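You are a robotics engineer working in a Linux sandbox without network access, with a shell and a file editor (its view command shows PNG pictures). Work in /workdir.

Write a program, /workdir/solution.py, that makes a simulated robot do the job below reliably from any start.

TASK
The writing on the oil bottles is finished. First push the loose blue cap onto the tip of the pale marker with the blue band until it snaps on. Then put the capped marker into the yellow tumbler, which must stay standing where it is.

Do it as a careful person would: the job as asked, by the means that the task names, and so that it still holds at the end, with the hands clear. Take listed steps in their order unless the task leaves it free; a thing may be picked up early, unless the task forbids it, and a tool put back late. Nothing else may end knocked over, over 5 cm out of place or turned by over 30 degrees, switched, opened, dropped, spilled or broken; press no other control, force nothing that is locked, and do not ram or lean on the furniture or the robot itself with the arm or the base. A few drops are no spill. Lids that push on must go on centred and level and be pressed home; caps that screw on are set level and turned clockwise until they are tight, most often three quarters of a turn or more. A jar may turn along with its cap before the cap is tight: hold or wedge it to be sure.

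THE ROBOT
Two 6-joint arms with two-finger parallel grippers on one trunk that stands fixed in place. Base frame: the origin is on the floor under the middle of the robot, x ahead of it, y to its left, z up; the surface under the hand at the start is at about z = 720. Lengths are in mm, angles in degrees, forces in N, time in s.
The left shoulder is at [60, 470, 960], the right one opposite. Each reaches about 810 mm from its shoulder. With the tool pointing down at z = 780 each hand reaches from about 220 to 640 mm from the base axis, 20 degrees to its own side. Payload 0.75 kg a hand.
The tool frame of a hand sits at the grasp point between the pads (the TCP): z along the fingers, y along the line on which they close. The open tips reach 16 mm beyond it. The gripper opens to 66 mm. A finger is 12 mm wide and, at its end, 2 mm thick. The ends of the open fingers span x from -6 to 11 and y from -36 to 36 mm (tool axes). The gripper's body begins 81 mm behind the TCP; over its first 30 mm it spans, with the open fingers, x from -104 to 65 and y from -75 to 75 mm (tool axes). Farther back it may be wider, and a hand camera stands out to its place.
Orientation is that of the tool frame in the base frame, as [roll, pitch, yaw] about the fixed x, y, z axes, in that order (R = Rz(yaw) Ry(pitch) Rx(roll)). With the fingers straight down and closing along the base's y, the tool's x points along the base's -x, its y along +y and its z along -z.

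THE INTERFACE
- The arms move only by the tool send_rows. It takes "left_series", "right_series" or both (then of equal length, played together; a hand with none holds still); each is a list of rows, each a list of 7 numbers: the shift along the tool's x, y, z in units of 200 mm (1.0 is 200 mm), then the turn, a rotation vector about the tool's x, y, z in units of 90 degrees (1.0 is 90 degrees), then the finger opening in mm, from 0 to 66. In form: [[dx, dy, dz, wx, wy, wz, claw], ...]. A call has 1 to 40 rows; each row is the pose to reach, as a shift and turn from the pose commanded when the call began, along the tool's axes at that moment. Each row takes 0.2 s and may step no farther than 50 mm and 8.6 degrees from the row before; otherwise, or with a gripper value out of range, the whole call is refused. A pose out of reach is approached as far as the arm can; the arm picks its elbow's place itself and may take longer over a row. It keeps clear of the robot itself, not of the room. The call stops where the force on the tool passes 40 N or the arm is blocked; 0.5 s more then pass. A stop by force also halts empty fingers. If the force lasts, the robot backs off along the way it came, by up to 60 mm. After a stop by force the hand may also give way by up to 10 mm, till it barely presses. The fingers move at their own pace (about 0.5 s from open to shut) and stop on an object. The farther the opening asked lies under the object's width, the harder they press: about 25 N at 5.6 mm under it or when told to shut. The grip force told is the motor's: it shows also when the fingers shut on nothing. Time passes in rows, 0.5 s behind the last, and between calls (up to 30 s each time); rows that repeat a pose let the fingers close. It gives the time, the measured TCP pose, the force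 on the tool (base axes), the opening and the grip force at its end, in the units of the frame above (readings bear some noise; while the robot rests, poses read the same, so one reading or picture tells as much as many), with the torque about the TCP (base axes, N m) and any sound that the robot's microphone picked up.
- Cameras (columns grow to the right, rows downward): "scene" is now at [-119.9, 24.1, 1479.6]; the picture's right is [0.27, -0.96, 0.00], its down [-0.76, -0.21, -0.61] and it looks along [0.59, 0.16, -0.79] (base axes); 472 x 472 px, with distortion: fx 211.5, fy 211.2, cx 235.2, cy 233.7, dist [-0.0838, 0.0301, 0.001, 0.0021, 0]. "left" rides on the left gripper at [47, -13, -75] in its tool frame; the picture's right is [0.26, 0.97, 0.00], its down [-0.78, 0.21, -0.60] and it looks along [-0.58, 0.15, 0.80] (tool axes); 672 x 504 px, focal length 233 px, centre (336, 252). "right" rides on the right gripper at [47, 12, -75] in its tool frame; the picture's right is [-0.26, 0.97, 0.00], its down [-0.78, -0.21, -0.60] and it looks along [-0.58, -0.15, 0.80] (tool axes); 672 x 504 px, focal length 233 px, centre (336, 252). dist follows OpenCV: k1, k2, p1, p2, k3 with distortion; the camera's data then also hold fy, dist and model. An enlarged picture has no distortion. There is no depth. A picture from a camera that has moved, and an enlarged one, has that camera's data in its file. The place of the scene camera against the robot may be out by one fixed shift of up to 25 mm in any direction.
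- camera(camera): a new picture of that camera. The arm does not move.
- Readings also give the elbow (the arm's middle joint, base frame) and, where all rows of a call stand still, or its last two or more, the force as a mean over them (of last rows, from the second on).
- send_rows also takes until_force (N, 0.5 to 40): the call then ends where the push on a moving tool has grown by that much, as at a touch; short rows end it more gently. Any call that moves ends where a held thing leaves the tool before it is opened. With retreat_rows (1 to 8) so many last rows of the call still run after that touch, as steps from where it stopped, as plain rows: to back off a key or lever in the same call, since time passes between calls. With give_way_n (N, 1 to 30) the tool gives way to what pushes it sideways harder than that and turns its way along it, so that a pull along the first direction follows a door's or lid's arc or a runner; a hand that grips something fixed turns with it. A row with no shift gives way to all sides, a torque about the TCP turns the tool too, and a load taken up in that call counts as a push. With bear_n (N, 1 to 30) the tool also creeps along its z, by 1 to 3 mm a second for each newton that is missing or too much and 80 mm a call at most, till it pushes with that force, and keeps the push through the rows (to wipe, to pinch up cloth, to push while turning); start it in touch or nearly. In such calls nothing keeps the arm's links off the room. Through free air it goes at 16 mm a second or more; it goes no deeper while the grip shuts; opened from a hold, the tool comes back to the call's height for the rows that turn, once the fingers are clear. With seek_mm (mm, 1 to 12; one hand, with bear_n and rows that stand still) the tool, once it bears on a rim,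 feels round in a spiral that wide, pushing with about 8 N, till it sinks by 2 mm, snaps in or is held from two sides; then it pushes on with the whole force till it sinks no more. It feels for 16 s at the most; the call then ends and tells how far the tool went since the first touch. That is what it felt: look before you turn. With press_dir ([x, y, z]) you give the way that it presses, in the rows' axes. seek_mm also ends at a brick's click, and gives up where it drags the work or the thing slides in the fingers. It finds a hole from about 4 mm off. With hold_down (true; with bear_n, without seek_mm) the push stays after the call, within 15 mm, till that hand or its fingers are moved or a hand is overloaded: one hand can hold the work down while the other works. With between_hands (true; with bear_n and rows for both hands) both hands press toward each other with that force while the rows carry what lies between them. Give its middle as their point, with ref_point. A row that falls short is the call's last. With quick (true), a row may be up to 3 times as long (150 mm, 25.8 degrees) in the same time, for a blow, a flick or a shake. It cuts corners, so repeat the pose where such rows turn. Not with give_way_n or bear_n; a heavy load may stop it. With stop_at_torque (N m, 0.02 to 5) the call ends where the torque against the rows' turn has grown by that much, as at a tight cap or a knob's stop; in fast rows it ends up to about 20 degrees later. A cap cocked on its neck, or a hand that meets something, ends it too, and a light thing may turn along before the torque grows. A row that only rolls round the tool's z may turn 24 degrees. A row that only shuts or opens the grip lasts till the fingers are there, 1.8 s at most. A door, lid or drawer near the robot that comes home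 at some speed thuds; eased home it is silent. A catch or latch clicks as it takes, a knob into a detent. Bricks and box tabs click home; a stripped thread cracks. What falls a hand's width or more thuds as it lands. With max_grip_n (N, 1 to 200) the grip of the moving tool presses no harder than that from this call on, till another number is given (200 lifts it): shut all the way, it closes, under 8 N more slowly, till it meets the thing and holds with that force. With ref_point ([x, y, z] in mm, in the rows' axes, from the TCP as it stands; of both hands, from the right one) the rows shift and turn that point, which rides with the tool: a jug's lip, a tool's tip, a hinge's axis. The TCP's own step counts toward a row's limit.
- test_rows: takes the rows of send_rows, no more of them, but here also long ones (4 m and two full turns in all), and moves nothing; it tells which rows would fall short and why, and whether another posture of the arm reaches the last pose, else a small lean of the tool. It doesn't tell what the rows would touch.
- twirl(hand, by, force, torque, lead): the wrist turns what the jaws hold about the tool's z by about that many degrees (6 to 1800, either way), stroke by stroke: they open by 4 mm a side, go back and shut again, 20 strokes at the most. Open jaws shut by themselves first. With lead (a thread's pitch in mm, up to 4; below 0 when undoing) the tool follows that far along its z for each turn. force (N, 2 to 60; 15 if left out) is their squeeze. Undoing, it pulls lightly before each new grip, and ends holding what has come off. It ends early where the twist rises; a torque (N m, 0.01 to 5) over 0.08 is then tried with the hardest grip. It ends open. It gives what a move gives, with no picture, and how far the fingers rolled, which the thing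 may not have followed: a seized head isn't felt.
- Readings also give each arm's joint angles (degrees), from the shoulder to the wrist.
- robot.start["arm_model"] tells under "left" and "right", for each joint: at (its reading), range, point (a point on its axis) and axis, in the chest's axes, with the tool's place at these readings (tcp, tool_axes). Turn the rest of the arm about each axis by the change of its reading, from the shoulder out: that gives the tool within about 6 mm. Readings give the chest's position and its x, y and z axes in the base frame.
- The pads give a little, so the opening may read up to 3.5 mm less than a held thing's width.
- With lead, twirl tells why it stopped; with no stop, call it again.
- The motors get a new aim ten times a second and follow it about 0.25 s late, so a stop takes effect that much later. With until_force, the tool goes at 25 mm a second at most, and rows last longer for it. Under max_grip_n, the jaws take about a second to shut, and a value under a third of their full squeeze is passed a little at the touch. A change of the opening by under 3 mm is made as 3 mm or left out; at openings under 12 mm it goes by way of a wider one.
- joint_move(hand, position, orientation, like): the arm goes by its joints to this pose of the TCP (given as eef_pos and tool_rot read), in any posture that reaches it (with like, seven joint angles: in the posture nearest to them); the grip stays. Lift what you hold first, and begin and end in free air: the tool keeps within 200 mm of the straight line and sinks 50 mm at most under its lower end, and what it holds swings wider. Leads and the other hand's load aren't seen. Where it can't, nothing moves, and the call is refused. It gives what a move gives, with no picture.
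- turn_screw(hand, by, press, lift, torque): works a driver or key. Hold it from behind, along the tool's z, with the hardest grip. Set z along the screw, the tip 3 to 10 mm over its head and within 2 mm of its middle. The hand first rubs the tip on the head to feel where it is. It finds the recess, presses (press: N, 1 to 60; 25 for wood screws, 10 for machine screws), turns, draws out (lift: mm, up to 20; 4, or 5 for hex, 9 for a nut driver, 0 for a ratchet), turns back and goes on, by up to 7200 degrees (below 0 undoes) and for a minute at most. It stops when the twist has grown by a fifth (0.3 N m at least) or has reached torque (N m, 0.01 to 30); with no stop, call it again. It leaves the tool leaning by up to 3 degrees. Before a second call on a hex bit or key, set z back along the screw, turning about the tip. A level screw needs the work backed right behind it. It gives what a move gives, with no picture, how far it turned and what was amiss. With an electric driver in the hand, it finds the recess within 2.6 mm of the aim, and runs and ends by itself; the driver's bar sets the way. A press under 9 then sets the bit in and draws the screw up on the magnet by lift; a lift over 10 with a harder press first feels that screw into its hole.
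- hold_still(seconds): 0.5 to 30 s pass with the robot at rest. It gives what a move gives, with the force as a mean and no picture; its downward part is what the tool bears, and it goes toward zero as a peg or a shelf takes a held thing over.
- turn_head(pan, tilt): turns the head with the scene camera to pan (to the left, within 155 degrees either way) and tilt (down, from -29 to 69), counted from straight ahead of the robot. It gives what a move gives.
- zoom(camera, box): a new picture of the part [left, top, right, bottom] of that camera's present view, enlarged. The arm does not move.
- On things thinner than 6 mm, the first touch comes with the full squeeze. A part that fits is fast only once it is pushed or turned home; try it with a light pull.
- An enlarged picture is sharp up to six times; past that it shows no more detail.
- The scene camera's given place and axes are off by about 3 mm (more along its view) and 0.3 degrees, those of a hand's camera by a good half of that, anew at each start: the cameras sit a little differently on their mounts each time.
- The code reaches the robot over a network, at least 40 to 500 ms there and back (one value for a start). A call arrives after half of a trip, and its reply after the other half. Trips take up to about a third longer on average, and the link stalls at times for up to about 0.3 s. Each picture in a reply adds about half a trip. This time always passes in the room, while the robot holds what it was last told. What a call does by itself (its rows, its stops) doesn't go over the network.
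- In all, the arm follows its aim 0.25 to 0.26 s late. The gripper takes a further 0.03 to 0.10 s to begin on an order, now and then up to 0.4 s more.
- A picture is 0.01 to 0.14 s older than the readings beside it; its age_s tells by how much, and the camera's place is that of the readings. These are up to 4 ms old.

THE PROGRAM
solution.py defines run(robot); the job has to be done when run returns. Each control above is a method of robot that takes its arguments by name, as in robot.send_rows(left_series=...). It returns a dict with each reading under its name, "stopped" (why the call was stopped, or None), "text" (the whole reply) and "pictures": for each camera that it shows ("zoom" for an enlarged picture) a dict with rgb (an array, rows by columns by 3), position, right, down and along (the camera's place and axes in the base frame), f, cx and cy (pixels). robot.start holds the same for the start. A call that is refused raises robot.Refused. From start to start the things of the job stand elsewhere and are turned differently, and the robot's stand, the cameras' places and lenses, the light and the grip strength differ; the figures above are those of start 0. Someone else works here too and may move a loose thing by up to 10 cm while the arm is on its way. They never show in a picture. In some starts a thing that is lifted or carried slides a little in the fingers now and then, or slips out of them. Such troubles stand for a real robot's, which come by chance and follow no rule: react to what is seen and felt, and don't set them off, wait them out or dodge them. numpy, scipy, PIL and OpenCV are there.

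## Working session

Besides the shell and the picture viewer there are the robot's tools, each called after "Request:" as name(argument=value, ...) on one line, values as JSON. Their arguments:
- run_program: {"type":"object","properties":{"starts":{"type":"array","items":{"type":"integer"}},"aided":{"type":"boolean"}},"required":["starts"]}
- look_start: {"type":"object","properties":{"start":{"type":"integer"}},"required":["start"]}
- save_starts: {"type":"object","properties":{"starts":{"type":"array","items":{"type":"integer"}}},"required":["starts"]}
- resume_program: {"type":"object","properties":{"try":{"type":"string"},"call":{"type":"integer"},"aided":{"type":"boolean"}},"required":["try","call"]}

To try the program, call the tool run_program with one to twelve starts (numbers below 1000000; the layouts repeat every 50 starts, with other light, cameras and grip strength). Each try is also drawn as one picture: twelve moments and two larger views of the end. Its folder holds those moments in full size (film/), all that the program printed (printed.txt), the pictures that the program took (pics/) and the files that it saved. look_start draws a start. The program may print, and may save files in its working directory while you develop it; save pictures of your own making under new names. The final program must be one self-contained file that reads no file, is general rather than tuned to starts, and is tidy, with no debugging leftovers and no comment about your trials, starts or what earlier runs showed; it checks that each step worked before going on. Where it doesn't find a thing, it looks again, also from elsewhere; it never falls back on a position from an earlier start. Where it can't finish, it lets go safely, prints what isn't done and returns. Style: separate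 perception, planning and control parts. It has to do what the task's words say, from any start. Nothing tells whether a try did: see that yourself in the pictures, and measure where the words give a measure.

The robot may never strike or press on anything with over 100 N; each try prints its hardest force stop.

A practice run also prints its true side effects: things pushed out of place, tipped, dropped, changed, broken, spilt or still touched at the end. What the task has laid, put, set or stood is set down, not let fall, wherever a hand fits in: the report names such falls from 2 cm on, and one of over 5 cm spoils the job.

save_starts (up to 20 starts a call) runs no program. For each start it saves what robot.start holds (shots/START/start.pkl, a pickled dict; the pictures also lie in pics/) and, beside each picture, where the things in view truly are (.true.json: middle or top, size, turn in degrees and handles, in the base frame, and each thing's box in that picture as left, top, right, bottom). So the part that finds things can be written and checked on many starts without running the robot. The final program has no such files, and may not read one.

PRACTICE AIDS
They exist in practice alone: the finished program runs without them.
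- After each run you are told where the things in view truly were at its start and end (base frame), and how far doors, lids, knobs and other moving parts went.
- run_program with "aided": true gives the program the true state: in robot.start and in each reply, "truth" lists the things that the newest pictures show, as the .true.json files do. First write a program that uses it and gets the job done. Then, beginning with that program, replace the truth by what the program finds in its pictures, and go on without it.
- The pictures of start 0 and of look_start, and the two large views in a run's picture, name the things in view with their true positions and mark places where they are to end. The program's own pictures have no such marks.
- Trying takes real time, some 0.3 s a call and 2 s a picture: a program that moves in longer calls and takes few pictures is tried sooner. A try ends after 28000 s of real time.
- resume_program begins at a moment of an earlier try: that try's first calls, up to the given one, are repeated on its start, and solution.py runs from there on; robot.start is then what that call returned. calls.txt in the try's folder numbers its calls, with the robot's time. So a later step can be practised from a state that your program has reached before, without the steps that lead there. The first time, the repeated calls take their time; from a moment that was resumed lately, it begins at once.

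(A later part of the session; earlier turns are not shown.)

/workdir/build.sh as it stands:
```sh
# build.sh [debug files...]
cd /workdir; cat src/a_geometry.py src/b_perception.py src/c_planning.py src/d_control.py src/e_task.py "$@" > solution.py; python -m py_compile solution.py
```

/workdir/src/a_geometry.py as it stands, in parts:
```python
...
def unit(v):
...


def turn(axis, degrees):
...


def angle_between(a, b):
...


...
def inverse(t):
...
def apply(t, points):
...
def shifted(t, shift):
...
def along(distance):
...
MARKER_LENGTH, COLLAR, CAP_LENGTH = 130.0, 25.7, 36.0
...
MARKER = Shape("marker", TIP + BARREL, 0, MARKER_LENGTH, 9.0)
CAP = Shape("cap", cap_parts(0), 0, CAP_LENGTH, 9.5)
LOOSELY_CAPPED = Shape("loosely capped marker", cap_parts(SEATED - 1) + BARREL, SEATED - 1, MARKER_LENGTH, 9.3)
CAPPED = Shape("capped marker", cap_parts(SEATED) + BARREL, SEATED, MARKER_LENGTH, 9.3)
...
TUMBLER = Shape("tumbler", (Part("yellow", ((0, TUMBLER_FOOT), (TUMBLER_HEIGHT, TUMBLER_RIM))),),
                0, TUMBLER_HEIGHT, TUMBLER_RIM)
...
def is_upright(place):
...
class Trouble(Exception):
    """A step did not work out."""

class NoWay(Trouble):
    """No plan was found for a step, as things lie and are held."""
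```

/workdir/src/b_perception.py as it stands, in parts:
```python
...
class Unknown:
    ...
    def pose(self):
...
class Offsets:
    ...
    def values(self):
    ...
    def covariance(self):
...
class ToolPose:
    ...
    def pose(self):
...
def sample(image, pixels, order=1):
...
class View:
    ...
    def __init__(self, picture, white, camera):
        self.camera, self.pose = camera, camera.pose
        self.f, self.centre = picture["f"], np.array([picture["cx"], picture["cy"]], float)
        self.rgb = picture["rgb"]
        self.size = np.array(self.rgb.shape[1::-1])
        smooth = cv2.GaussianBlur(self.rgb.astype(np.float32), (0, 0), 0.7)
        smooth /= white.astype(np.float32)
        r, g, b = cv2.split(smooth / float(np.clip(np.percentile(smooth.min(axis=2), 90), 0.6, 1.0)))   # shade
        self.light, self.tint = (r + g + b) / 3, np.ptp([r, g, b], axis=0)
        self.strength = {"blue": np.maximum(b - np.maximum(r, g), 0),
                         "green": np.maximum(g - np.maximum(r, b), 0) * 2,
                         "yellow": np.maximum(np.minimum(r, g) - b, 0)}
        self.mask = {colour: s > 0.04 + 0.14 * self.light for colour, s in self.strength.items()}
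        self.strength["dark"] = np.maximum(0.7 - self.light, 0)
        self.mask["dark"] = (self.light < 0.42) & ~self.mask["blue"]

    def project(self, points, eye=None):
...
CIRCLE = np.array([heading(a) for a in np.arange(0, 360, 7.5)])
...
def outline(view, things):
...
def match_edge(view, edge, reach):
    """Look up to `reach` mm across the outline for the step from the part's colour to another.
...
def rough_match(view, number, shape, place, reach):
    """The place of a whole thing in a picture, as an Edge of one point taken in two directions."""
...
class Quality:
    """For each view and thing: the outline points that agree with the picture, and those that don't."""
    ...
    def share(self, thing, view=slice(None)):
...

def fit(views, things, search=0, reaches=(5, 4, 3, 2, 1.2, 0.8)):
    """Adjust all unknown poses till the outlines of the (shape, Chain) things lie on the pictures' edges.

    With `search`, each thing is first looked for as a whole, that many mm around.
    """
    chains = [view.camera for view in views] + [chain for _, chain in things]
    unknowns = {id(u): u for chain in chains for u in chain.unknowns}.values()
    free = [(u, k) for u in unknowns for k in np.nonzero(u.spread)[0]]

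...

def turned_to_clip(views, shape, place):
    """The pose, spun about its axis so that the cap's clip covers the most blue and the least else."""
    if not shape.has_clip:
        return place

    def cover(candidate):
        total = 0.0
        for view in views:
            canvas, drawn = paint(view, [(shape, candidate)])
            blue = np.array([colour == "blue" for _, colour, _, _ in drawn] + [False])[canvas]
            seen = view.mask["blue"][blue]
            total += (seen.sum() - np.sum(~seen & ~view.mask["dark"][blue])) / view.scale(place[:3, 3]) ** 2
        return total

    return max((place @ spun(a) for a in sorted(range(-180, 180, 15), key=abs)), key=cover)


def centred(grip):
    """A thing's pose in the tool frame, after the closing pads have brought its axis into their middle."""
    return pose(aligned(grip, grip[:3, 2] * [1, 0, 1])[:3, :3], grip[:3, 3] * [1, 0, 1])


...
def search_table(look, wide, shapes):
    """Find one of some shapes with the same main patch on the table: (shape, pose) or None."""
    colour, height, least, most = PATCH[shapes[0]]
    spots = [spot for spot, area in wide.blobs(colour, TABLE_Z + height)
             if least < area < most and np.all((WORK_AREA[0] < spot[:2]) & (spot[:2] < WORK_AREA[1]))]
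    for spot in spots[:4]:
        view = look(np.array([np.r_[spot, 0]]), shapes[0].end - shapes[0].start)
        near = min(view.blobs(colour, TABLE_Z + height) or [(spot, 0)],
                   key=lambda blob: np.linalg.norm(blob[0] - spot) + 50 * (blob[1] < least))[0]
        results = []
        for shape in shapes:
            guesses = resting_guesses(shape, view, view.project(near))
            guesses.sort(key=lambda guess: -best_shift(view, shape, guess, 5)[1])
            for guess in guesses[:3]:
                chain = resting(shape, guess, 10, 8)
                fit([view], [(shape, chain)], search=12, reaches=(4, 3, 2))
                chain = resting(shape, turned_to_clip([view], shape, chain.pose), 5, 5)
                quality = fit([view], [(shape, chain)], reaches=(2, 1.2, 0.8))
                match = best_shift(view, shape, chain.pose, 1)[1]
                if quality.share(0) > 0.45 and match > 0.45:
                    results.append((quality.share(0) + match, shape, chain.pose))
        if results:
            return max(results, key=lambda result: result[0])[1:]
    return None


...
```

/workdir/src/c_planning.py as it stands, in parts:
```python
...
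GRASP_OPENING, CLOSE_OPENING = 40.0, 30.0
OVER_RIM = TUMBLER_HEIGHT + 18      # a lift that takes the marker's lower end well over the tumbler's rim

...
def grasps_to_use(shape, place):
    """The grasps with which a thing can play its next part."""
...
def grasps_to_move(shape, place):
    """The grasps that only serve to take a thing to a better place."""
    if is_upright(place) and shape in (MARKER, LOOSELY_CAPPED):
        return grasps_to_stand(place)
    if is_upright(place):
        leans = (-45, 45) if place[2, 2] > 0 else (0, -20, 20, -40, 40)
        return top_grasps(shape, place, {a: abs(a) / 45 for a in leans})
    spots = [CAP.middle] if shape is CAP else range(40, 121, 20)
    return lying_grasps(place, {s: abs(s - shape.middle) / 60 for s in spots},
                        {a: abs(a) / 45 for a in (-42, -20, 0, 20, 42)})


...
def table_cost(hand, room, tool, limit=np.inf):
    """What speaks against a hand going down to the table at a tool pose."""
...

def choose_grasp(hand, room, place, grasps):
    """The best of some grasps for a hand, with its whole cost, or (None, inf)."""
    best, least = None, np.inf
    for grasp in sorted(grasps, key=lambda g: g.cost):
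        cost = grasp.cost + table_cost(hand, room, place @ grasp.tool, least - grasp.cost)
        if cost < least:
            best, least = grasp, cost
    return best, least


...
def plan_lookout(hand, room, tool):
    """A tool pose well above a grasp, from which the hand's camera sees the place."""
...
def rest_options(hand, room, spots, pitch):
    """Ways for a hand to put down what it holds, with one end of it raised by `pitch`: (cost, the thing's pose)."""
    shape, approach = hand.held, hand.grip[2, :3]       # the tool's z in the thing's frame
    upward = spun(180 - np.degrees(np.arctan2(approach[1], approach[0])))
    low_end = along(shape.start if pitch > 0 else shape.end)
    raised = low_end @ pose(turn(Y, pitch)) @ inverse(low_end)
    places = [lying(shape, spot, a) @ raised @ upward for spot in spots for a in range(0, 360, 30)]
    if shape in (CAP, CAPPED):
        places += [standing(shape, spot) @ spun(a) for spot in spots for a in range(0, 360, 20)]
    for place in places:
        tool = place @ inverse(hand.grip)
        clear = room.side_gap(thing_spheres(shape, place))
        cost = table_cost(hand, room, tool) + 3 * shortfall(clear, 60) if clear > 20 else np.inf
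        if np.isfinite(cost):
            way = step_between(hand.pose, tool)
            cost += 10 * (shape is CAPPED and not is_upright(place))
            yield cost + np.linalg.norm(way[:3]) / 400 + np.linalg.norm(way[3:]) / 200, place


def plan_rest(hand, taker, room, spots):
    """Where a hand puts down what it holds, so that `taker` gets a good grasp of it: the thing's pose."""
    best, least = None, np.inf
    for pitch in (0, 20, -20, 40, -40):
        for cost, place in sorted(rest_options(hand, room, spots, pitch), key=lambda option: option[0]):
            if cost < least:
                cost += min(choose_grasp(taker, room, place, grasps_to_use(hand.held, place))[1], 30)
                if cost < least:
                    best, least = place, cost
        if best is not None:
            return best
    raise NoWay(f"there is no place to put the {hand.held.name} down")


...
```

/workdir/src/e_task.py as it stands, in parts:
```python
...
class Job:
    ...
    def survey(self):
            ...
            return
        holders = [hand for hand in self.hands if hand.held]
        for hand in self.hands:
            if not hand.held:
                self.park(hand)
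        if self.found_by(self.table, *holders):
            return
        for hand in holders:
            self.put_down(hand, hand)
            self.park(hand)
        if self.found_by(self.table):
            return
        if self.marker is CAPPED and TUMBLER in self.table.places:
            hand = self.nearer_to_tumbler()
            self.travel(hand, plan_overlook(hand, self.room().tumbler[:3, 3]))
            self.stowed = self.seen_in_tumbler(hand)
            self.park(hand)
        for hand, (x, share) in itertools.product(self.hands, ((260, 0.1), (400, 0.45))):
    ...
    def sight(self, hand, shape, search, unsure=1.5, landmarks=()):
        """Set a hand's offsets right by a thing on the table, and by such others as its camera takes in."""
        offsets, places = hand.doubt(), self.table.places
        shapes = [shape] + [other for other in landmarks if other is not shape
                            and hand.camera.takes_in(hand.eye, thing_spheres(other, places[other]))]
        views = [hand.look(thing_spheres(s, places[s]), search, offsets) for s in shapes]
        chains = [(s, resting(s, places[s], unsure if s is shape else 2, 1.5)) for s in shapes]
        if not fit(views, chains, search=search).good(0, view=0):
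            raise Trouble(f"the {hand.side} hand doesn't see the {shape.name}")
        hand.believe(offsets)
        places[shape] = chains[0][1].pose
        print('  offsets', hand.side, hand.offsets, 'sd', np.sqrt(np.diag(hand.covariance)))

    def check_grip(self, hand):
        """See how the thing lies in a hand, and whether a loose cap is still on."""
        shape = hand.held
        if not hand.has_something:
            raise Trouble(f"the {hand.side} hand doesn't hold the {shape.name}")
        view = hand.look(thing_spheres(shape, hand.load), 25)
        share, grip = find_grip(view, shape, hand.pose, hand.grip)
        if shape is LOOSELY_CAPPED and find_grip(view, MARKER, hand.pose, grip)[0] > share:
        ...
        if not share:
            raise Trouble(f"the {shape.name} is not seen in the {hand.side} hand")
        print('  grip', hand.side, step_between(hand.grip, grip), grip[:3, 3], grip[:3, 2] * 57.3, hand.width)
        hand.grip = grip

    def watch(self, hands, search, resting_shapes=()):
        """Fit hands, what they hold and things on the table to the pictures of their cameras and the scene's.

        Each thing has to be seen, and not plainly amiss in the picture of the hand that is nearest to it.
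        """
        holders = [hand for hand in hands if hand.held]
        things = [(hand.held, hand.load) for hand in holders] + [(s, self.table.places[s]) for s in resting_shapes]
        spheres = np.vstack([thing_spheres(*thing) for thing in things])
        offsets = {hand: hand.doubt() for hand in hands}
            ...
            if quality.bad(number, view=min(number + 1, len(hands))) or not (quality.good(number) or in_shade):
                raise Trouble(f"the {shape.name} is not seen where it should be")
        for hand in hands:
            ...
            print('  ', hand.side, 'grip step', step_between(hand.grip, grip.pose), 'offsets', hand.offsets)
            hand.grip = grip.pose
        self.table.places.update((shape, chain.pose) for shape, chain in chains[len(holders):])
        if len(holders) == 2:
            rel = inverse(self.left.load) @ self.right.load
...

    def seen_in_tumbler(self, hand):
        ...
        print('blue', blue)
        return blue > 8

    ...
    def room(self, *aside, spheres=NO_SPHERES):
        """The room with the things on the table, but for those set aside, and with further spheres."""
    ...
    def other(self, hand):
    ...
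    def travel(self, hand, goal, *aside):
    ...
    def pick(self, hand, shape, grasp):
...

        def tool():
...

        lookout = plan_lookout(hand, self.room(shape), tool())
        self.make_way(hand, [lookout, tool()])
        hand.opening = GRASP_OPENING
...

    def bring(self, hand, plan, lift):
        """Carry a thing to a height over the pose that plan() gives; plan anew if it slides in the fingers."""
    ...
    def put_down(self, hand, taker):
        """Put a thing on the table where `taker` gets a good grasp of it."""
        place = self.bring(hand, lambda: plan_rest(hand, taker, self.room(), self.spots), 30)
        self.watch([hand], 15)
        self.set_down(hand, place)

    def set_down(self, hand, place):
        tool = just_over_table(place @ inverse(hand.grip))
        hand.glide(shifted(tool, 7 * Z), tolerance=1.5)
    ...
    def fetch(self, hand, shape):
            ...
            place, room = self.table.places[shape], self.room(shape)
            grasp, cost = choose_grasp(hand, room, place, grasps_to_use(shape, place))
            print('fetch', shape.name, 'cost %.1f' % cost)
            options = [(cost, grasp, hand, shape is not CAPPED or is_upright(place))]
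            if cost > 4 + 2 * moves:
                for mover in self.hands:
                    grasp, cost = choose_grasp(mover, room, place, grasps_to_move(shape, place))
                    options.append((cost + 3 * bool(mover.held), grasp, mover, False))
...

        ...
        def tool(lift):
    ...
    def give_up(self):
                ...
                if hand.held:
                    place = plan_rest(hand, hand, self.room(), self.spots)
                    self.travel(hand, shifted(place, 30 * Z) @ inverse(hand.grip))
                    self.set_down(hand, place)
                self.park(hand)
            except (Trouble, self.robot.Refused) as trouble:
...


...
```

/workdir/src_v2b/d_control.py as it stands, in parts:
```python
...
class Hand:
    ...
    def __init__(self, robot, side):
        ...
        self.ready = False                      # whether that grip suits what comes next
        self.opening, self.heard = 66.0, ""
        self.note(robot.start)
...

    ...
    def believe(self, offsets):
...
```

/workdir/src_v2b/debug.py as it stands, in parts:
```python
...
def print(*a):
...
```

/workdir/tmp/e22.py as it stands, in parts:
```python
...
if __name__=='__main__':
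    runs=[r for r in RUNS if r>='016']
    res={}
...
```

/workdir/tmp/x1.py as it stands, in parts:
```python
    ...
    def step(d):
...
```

```bash
cd /workdir; python - <<'E'
def sub(p,pairs):
    s=open(p).read()
    for a,b in pairs:
        assert s.count(a)==1,(p,a,s.count(a))
        s=s.replace(a,b)
    open(p,'w').write(s)
sub('src/a_geometry.py',[('''class NoWay(Trouble):
    """No plan was found for a step, as things lie and are held."""
''','''class NoWay(Trouble):
    """No plan was found for a step, as things lie and are held."""


class Unseen(Trouble):
    """The pictures don't show a thing where it is thought to be."""
''')])
sub('src/b_perception.py',[
('''        smooth = cv2.GaussianBlur(self.rgb.astype(np.float32), (0, 0), 0.7)
        smooth /= white.astype(np.float32)
        r, g, b = cv2.split(smooth / float(np.clip(np.percentile(smooth.min(axis=2), 90), 0.6, 1.0)))   # shade
''','''        smooth = cv2.GaussianBlur(self.rgb.astype(np.float32), (0, 0), 0.7) / white.astype(np.float32)
        shade = float(np.clip(np.percentile(smooth.min(axis=2), 90), 0.6, 1.0))
        r, g, b = cv2.split(smooth / shade)
'''),
('''def centred(grip):''','''END_FOR_END = along(CAP_LENGTH) @ pose(turn(X, 180))


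def cap_is_reversed(views, place):
    """Whether the pictures show the cap's ends the other way round: its mouth is a dark hole, its top is blue."""
    votes = 0.0
    for view in views:
        eye = apply(inverse(place), view.pose[:3, 3])
        mouth = eye[2] > CAP.middle
        face = CAP_LENGTH * mouth * Z
        facing = unit(eye - face)[2] * (1 if mouth else -1)
        inner, rim = (sample(view.strength["blue"], view.project(apply(place, face + r * CIRCLE))) for r in (3, 7.7))
        if facing > 0.35 and np.percentile(rim, 15) > 0.05:
            hole = np.median(inner) < 0.55 * np.median(rim)
            print('   ends', bool(mouth), 'facing %.2f ratio %.2f' % (facing, np.median(inner) / np.median(rim)))
            votes += facing if hole != mouth else -facing
    return votes > 0


def centred(grip):'''),
('''                    results.append((quality.share(0) + match, shape, chain.pose))
        if results:
            return max(results, key=lambda result: result[0])[1:]
''','''                    results.append((quality.share(0) + match, shape, chain.pose))
        if results:
            _, shape, place = max(results, key=lambda result: result[0])
            return shape, place @ END_FOR_END if shape is CAP and cap_is_reversed([view], place) else place
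'''),
])
s=open('src/b_perception.py').read()
a=s.index('def fit(views');b=s.index('def turned_to_clip')
s=s[:a]+'''class Fit:
    """Adjusts all unknown poses till the outlines of (shape, Chain) things lie on the edges in some views."""

    def __init__(self, views, things):
        self.views, self.things = views, things
        chains = [view.camera for view in views] + [chain for _, chain in things]
        self.unknowns = list({id(u): u for chain in chains for u in chain.unknowns}.values())
        self.free = [(u, k) for u in self.unknowns for k in np.nonzero(u.spread)[0]]
        self.doubt = np.eye(len(self.free))

    @property
    def state(self):
        """The free numbers, each in units of its spread, and their covariance."""
        return np.array([u.step[k] / u.spread[k] for u, k in self.free]), self.doubt

    def set_state(self, numbers, doubt):
        self.doubt = doubt
        for (u, k), number in zip(self.free, numbers):
            u.step[k] = number * u.spread[k]
        for u in self.unknowns:
            own = [column for column, (owner, _) in enumerate(self.free) if owner is u]
            u.doubt = doubt[np.ix_(own, own)]
        self.placed()

    def placed(self):
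        for view in self.views:
            view.pose = view.camera.pose
        return [(shape, chain.pose) for shape, chain in self.things]

    def match_wholes(self, reach):
        now = self.placed()
        return [[rough_match(view, number, *thing, reach) for number, thing in enumerate(now)] for view in self.views]

    def match_edges(self, reach):
        now = self.placed()
        found = [outline(view, now) for view in self.views]
        for view, edges in zip(self.views, found):
            for edge in edges:
                match_edge(view, edge, reach)
        return found

    def misses(self, found):
        now, out = self.placed(), [np.zeros(0)]
        for view, edges in zip(self.views, found):
            for e in edges:
                moved = view.project(apply(now[e.thing][1], e.local)) - e.pixels
                out.append((((moved * e.normals).sum(axis=1) - e.offsets) / (0.5 + 0.1 * e.scale))[e.found])
        return np.concatenate(out)

    def adjust(self, found, softness):
        """One step of least squares, in which misses well beyond `softness` count for little."""
        now = self.misses(found)
        slopes = np.zeros((len(now), len(self.free)))
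        for column, (u, k) in enumerate(self.free):
            u.step[k] += 0.01
            slopes[:, column] = (self.misses(found) - now) / 0.01 * u.spread[k]
            u.step[k] -= 0.01
        before, change = self.state[0], np.zeros(len(self.free))
        for soft in softness * np.array([4, 2, 1.2, 1.2, 1.2]):
            weighted = slopes.T * 0.1 / (1 + ((now + slopes @ change) / soft) ** 2) ** 2
            doubt = np.linalg.inv(weighted @ slopes + np.eye(len(self.free)))
            change = -doubt @ (weighted @ now + before)
        self.set_state(before + change, doubt)

    def settle(self, searches, reaches):
        for reach in searches:
            self.adjust(self.match_wholes(reach), reach / 3)
        for reach in reaches:
            self.adjust(self.match_edges(reach), reach)
        quality = Quality(*np.zeros((2, len(self.views), len(self.things))))
        for row, edges in enumerate(self.match_edges(1.5)):
            for e in edges:
                close = e.found & (np.abs(e.offsets) < 0.8 + 0.3 * e.scale)
                quality.agree[row, e.thing] += close.sum()
                quality.differ[row, e.thing] += np.sum(~close & ~e.hidden)
        return quality


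def fit(views, things, search=0, reaches=(5, 4, 3, 2, 1.2, 0.8)):
    """Fit things to views, and tell how well they agree.

    With `search`, each thing is first looked for as a whole, that many mm around; but if that doesn't
    end well and a fit from the guess itself ends better, the latter counts.
    """
    problem = Fit(views, things)
    guess = problem.state
    quality = problem.settle((search, search / 2) if search else (), reaches)
    if search and min(quality.share(number) for number in range(len(things))) < 0.8:
        searched = problem.state
        problem.set_state(*guess)
        nearby = problem.settle((), reaches)
        if nearby.agree.sum() > 1.05 * quality.agree.sum():
            return nearby
        problem.set_state(*searched)
    return quality


'''+s[b:]
open('src/b_perception.py','w').write(s)

sub('src/c_planning.py',[
('''def choose_grasp(hand, room, place, grasps):
    """The best of some grasps for a hand, with its whole cost, or (None, inf)."""
    best, least = None, np.inf
    for grasp in sorted(grasps, key=lambda g: g.cost):
        cost = grasp.cost + table_cost(hand, room, place @ grasp.tool, least - grasp.cost)
''','''def alike(grip, other):
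    return angle_between(grip[:3, 2], other[:3, 2]) < 4 and np.linalg.norm(grip[:3, 3] - other[:3, 3]) < 7


def choose_grasp(hand, room, shape, place, grasps):
    """The best of some grasps for a hand, with its whole cost, or (None, inf); those tried before cost more."""
    best, least = None, np.inf
    for grasp in sorted(grasps(shape, place), key=lambda g: g.cost):
        cost = grasp.cost + 0.7 * sum(s is shape and alike(grip, inverse(grasp.tool)) for s, grip in hand.tried)
        cost += table_cost(hand, room, place @ grasp.tool, least - cost)
'''),
("choose_grasp(taker, room, place, grasps_to_use(hand.held, place))","choose_grasp(taker, room, hand.held, place, grasps_to_use)"),
("cost += 10 * (shape is CAPPED and not is_upright(place))","cost += 10 * (shape in TAKEN_STANDING and not is_upright(place))"),
("    if shape in (CAP, CAPPED):\n        places","    if shape in TAKEN_STANDING:\n        places"),
("    if is_upright(place) and shape in (MARKER, LOOSELY_CAPPED):","    if is_upright(place) and shape not in TAKEN_STANDING:"),
("OVER_RIM = TUMBLER","TAKEN_STANDING = (CAP, CAPPED)      # these are taken from above for use, so they are stood up first if they lie\nOVER_RIM = TUMBLER"),
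])
sub('src/d_control.py',[('''        self.opening, self.heard''','''        self.tried = []                         # the shapes and grips that it has gone for so far
        self.opening, self.heard''')])
sub('src/e_task.py',[
('''            raise Trouble(f"the {hand.side} hand doesn't see the {shape.name}")
        hand.believe(offsets)
        places[shape] = chains[0][1].pose
''','''            raise Unseen(f"the {hand.side} hand doesn't see the {shape.name}")
        hand.believe(offsets)
        places[shape] = chains[0][1].pose
        if shape is CAP and cap_is_reversed(views[:1], places[CAP]):
            places[CAP] = places[CAP] @ END_FOR_END
            raise Trouble("the cap rests the other way round")
'''),
('''            raise Trouble(f"the {shape.name} is not seen in the {hand.side} hand")''','''            raise Unseen(f"the {shape.name} is not seen in the {hand.side} hand")'''),
('''        hand.grip = grip

''','''        hand.grip = grip
        self.check_cap_ends(hand, [view])

    @staticmethod
    def check_cap_ends(hand, views):
        if hand.held is CAP and cap_is_reversed(views, hand.load):
            hand.grip, hand.ready = hand.grip @ END_FOR_END, False
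            raise Trouble("the cap is held the other way round")

'''),
('''raise Trouble(f"the {shape.name} is not seen where it should be")''','''raise Unseen(f"the {shape.name} is not seen where it should be")'''),
('''            hand.grip = grip.pose
''','''            hand.grip = grip.pose
            self.check_cap_ends(hand, views)
'''),
('''        lookout = plan_lookout(hand, self.room(shape), tool())
''','''        hand.tried.append((shape, inverse(grasp.tool)))
        lookout = plan_lookout(hand, self.room(shape), tool())
'''),
('''        place = self.bring(hand, lambda: plan_rest(hand, taker, self.room(), self.spots), 30)
        self.watch([hand], 15)
        self.set_down(hand, place)

    def set_down(self, hand, place):
''','''        def plan():
            return plan_rest(hand, taker, self.room(), self.spots)

        try:
            place = self.bring(hand, plan, 30)
            self.watch([hand], 15)
        except Unseen:
            place = plan()
            self.travel(hand, shifted(place, 30 * Z) @ inverse(hand.grip))
'''),
('''"""Put a thing on the table where `taker` gets a good grasp of it."""''','''"""Put a thing on the table where `taker` gets a good grasp of it; if it isn't seen, by its last known grip."""'''),
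("choose_grasp(hand, room, place, grasps_to_use(shape, place))","choose_grasp(hand, room, shape, place, grasps_to_use)"),
("choose_grasp(mover, room, place, grasps_to_move(shape, place))","choose_grasp(mover, room, shape, place, grasps_to_move)"),
("shape is not CAPPED or is_upright(place))]","shape not in TAKEN_STANDING or is_upright(place))]"),
('''                    place = plan_rest(hand, hand, self.room(), self.spots)
                    self.travel(hand, shifted(place, 30 * Z) @ inverse(hand.grip))
                    self.set_down(hand, place)
''','''                    self.put_down(hand, hand)
'''),
("return blue > 8","return blue > 25"),
])
E
export OMP_NUM_THREADS=1; sed -i "s/runs=\[r for r in RUNS if r>='016'\]/runs=[r for r in RUNS if r>='015']/" tmp/e22.py; time python tmp/e22.py v2 >/dev/null; python tmp/e23.py v1 v2
```

```text
('confirm', 'cap') 35 share [0.94 0.94 0.96] -> [0.94 0.94 0.96] moved [0. 0. 0.]
('confirm', 'capped marker') 41 share [0.62 0.8  0.89] -> [0.62 0.8  0.89] moved [0. 0. 0.]
('confirm', 'marker') 35 share [0.85 0.9  0.95] -> [0.85 0.9  0.95] moved [0. 0. 0.]
('confirm', 'tumbler') 195 share [0.76 0.84 0.93] -> [0.76 0.84 0.93] moved [0.   0.   0.01]
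('find_grip', 'cap') 71 share [0.79 0.82 0.89] -> [0.79 0.82 0.89] moved [0. 0. 0.]
('find_grip', 'capped marker') 117 share [0.   0.76 0.87] -> [0.   0.76 0.87] moved [0.   0.   7.45]
('find_grip', 'marker') 71 share [0.8  0.84 0.96] -> [0.8  0.84 0.96] moved [0. 0. 0.]
('gauge', 'tumbler') 28 share [0.83 0.86 0.93] -> [0.83 0.86 0.93] moved [0.   0.01 0.02]
('sight', 'cap') 66 share [0.74 0.8  0.93] -> [0.74 0.8  0.93] moved [0. 0. 0.]
('sight', 'capped marker') 80 share [0.65 0.77 0.91] -> [0.73 0.77 0.91] moved [0.   0.   1.57]
('sight', 'marker') 66 share [0.51 0.77 0.97] -> [0.51 0.77 0.97] moved [0. 0. 0.]
('watch', 'cap') 5 share [0.8  0.81 0.85] -> [0.8  0.81 0.85] moved [0. 0. 0.]
('watch', 'capped marker') 87 share [0.37 0.55 0.88] -> [0.37 0.55 0.88] moved [0.   0.   0.02]
('watch', 'loosely capped marker') 27 share [0.8  0.85 0.89] -> [0.8  0.85 0.89] moved [0. 0. 0.]
('watch', 'marker') 84 share [0.72 0.79 0.86] -> [0.72 0.79 0.86] moved [0.   0.   1.65]
low now [(('015_start0', 53), 'watch', 0.52, 0.52), (('015_start1', 28), 'watch', 0.37, 0.37), (('015_start16', 26), 'sight', 0.53, 0.53), (('015_start16', 40), 'sight', 0.51, 0.51), (('015_start18', 29), 'watch', 0.53, 0.53), (('015_start2', 27), 'find_grip', 0.0, 0.0), (('015_start2', 28), 'find_grip', 0.0, 0.0), (('015_start69', 29), 'watch', 0.54, 0.54), (('015_start8', 42), 'watch', 0.54, 0.54)]
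moved [(('015_start9', 26), 'find_grip', 7.4)]
real	1m14.714s
user	2m22.652s
sys	0m0.926s
```

```bash
cd /workdir && ls && wc -l src/*.py && cat build.sh && cat src/a_geometry.py
```

```text
__pycache__
build.sh
build0.sh
calls.py
data
dev.py
evalp.py
lib0.py
mkresume.py
pics
replay.py
runs
shots
show.py
solution.py
src
src_v1
src_v2a
src_v2b
start0
tmp
  234 src/a_geometry.py
  589 src/b_perception.py
  393 src/c_planning.py
  198 src/d_control.py
   70 src/debug.py
  442 src/e_task.py
 1926 total
# build.sh [debug files...]
cd /workdir; cat src/a_geometry.py src/b_perception.py src/c_planning.py src/d_control.py src/e_task.py "$@" > solution.py; python -m py_compile solution.py
"""Cap the marker, then stand it in the yellow tumbler.

The left hand stands the marker on its rear end; the right hand slips the cap over the nib and presses
it home with its fingertips. The standing marker is then taken from above and lowered into the tumbler.

Lengths are in mm, angles in degrees, forces in N. A pose is a 4 x 4 matrix. The things are bodies
of revolution; the z axis of a thing's pose is its axis.
"""
import itertools
from dataclasses import dataclass

import cv2
import numpy as np
from scipy import ndimage
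from scipy.spatial.transform import Rotation

# ======================================================================================
# Geometry and the shapes of the things
# ======================================================================================

X, Y, Z = np.eye(3)
TABLE_Z = 720.0


def unit(v):
    return np.asarray(v, float) / np.linalg.norm(v)


def turn(axis, degrees):
    return Rotation.from_rotvec(unit(axis) * degrees, degrees=True).as_matrix()


def angle_between(a, b):
    return float(np.degrees(np.arccos(np.clip(unit(a) @ unit(b), -1, 1))))


def pose(rotation=np.eye(3), position=(0, 0, 0)):
    result = np.eye(4)
    result[:3, :3], result[:3, 3] = rotation, position
    return result


def pose_along(position, axis, side=None):
    """The pose with its z along `axis` and its x as near to `side` as can be."""
    z = unit(axis)
    side = np.eye(3)[np.argmin(np.abs(z))] if side is None else side
    y = unit(np.cross(z, side))
    return pose(np.column_stack([np.cross(y, z), y, z]), position)


def inverse(t):
    return pose(t[:3, :3].T, -t[:3, :3].T @ t[:3, 3])


def apply(t, points):
    return np.asarray(points, float) @ t[:3, :3].T + t[:3, 3]


def shifted(t, shift):
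    return pose(t[:3, :3], t[:3, 3] + shift)


def twist(step):
    """The pose for a shift and a rotation vector, six numbers."""
    return pose(Rotation.from_rotvec(step[3:], degrees=True).as_matrix(), step[:3])


def step_between(a, b):
    """Shift and rotation vector from pose a to pose b, in the axes of a."""
    d = inverse(a) @ b
    return np.r_[d[:3, 3], Rotation.from_matrix(d[:3, :3]).as_rotvec(degrees=True)]


def on_axis(t, along):
    return t[:3, 3] + along * t[:3, 2]


def heading(degrees):
    return turn(Z, degrees) @ X


def leaning(tilt, way):
    """The upward direction, tilted toward a heading."""
    return turn(np.cross(Z, heading(way)), tilt) @ Z


def aligned(t, axis):
    """The pose t, turned the shortest way so that its z lies along `axis`."""
    return pose(turn(np.cross(t[:3, 2], axis) + 1e-9, angle_between(t[:3, 2], axis)) @ t[:3, :3], t[:3, 3])


def along(distance):
    return pose(position=distance * Z)


def spun(degrees):
    return pose(turn(Z, degrees))


@dataclass(frozen=True)
class Part:
    """A convex part of one colour: rings (place on the axis, radius), set off along x by `offset`."""
    colour: str
    rings: tuple
    offset: float = 0.0


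@dataclass(frozen=True)
class Shape:
    name: str
    parts: tuple
    start: float
    end: float
    radius: float

    @property
    def middle(self):
        return (self.start + self.end) / 2

    @property
    def has_clip(self):
        return any(part.offset for part in self.parts)


def band(colour, start, end, radius=8.9):
    return Part(colour, ((start, radius), (end, radius)))


def cap_parts(top):
    return (Part("blue", ((top, 8.4), (top + 1.2, 8.9), (top + CAP_LENGTH, 9.5))),
            Part("blue", ((top + 2, 2.2), (top + 27, 2.2)), offset=9.9))


# The marker's axis runs from its nib to its rear end, the cap's from its top to its mouth.
MARKER_LENGTH, COLLAR, CAP_LENGTH = 130.0, 25.7, 36.0
SEATED = COLLAR - CAP_LENGTH        # where the top of a seated cap lies on the marker's axis
TIP = (Part("blue", ((0, 0.7), (3, 2), (6.8, 2))), Part("dark", ((6.8, 3.1), (14, 3.8))),
       Part("dark", ((14, 3.8), (18.7, 6.45), (COLLAR, 6.45))))
BARREL = (band("pale", COLLAR, 31.0, 6.95), band("pale", 31.0, 103.3), band("green", 103.3, 106.3),
          band("pale", 106.3, 108.2), band("blue", 108.2, 114.2), band("pale", 114.2, 116.0),
          band("blue", 116.0, 117.4), band("pale", 117.4, MARKER_LENGTH))
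BLUE_BAND = 111.2
MARKER = Shape("marker", TIP + BARREL, 0, MARKER_LENGTH, 9.0)
CAP = Shape("cap", cap_parts(0), 0, CAP_LENGTH, 9.5)
LOOSELY_CAPPED = Shape("loosely capped marker", cap_parts(SEATED - 1) + BARREL, SEATED - 1, MARKER_LENGTH, 9.3)
CAPPED = Shape("capped marker", cap_parts(SEATED) + BARREL, SEATED, MARKER_LENGTH, 9.3)
TUMBLER_HEIGHT, TUMBLER_FLOOR, TUMBLER_FOOT, TUMBLER_RIM = 141.0, 4.0, 30.3, 46.0
TUMBLER = Shape("tumbler", (Part("yellow", ((0, TUMBLER_FOOT), (TUMBLER_HEIGHT, TUMBLER_RIM))),),
                0, TUMBLER_HEIGHT, TUMBLER_RIM)


def lying(shape, middle, direction):
    """The pose of a thing that lies on the table."""
    axis = heading(direction)
    return pose_along(np.r_[middle[:2], TABLE_Z + shape.radius] - shape.middle * axis, axis, Z)


def standing(shape, spot):
    """The pose of the tumbler on its foot, of the cap on its mouth or of the marker on its rear end."""
    if shape is TUMBLER:
        return pose(position=np.r_[spot[:2], TABLE_Z])
    return pose_along(np.r_[spot[:2], TABLE_Z + shape.end], -Z)


def is_upright(place):
    return abs(place[2, 2]) > 0.7


def thing_spheres(shape, place):
    """Spheres (x, y, z, radius) that cover a thing."""
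    places = np.linspace(shape.start + 6, shape.end - 6, int((shape.end - shape.start) / 15) + 1)
    return np.array([np.r_[on_axis(place, s), shape.radius] for s in places])


class Kinematics:
    """An arm with a turning base, two pitch joints and a spherical wrist, elbow up."""

    def __init__(self, model, chest):
        points = np.array(model["point"], float)
        self.shoulder = points[1] + chest
        self.upper, self.fore, self.hand = (np.linalg.norm(a - b) for a, b in (
            (points[3], points[1]), (points[5], points[3]), (np.array(model["tcp"]), points[5])))
        upper = points[3] - points[1]
        self.crook = np.degrees(np.arctan2(np.hypot(*upper[:2]), upper[2])) - model["at"][1]
        self.limits = np.array(model["range"], float)[[0, 1, 3, 4, 5, 6]]
        self.limits[4, 0] = 0       # the wrist stays bent one way, clear of its singular posture

    def frames(self, q):
        """Elbow, wrist and tool pose for joint angles."""
        base = turn(Z, q[0])
        elbow = self.shoulder + self.upper * base @ turn(Y, q[1] + self.crook) @ Z
        forearm = base @ turn(Y, q[1] + q[2])
        wrist = elbow + self.fore * forearm @ Z
        tool = forearm @ Rotation.from_euler("ZYZ", q[3:], degrees=True).as_matrix()
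        return elbow, wrist, pose(tool, wrist + self.hand * tool @ Z)

    def true_pose(self, q, offsets):
        """The tool pose for joint readings that are out by six angles and a shift."""
        return shifted(self.frames(q + offsets[:6])[2], offsets[6:])

    def solve(self, tool):
        """Joint angles for a tool pose, or None out of reach."""
        to_wrist = on_axis(tool, -self.hand) - self.shoulder
        distance = np.linalg.norm(to_wrist)
        if not 60 < distance < self.upper + self.fore:
            return None
        rise = np.arctan2(np.hypot(*to_wrist[:2]), to_wrist[2])
        spread = self.upper ** 2 - self.fore ** 2
        upper = np.degrees(rise - np.arccos((distance ** 2 + spread) / (2 * distance * self.upper)))
        fore = np.degrees(rise + np.arccos((distance ** 2 - spread) / (2 * distance * self.fore)))
        base = np.degrees(np.arctan2(to_wrist[1], to_wrist[0]))
        w = (turn(Z, base) @ turn(Y, fore)).T @ tool[:3, :3]
        wrist = np.degrees([np.arctan2(w[1, 2], w[0, 2]), np.arccos(np.clip(w[2, 2], -1, 1)),
                            np.arctan2(w[2, 1], -w[2, 0])])
        return np.r_[base, upper - self.crook, fore - upper + self.crook, wrist]

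    def slack(self, q):
        """How far, in degrees, a posture is from joint limits, full stretch and a straight wrist."""
        if q is None:
            return -90.0
        return float(min(np.min(q - self.limits[:, 0]), np.min(self.limits[:, 1] - q),
                         q[2] - self.crook - 8, q[4] - 10))


class Trouble(Exception):
    """A step did not work out."""


class NoWay(Trouble):
    """No plan was found for a step, as things lie and are held."""


class Unseen(Trouble):
    """The pictures don't show a thing where it is thought to be."""
```

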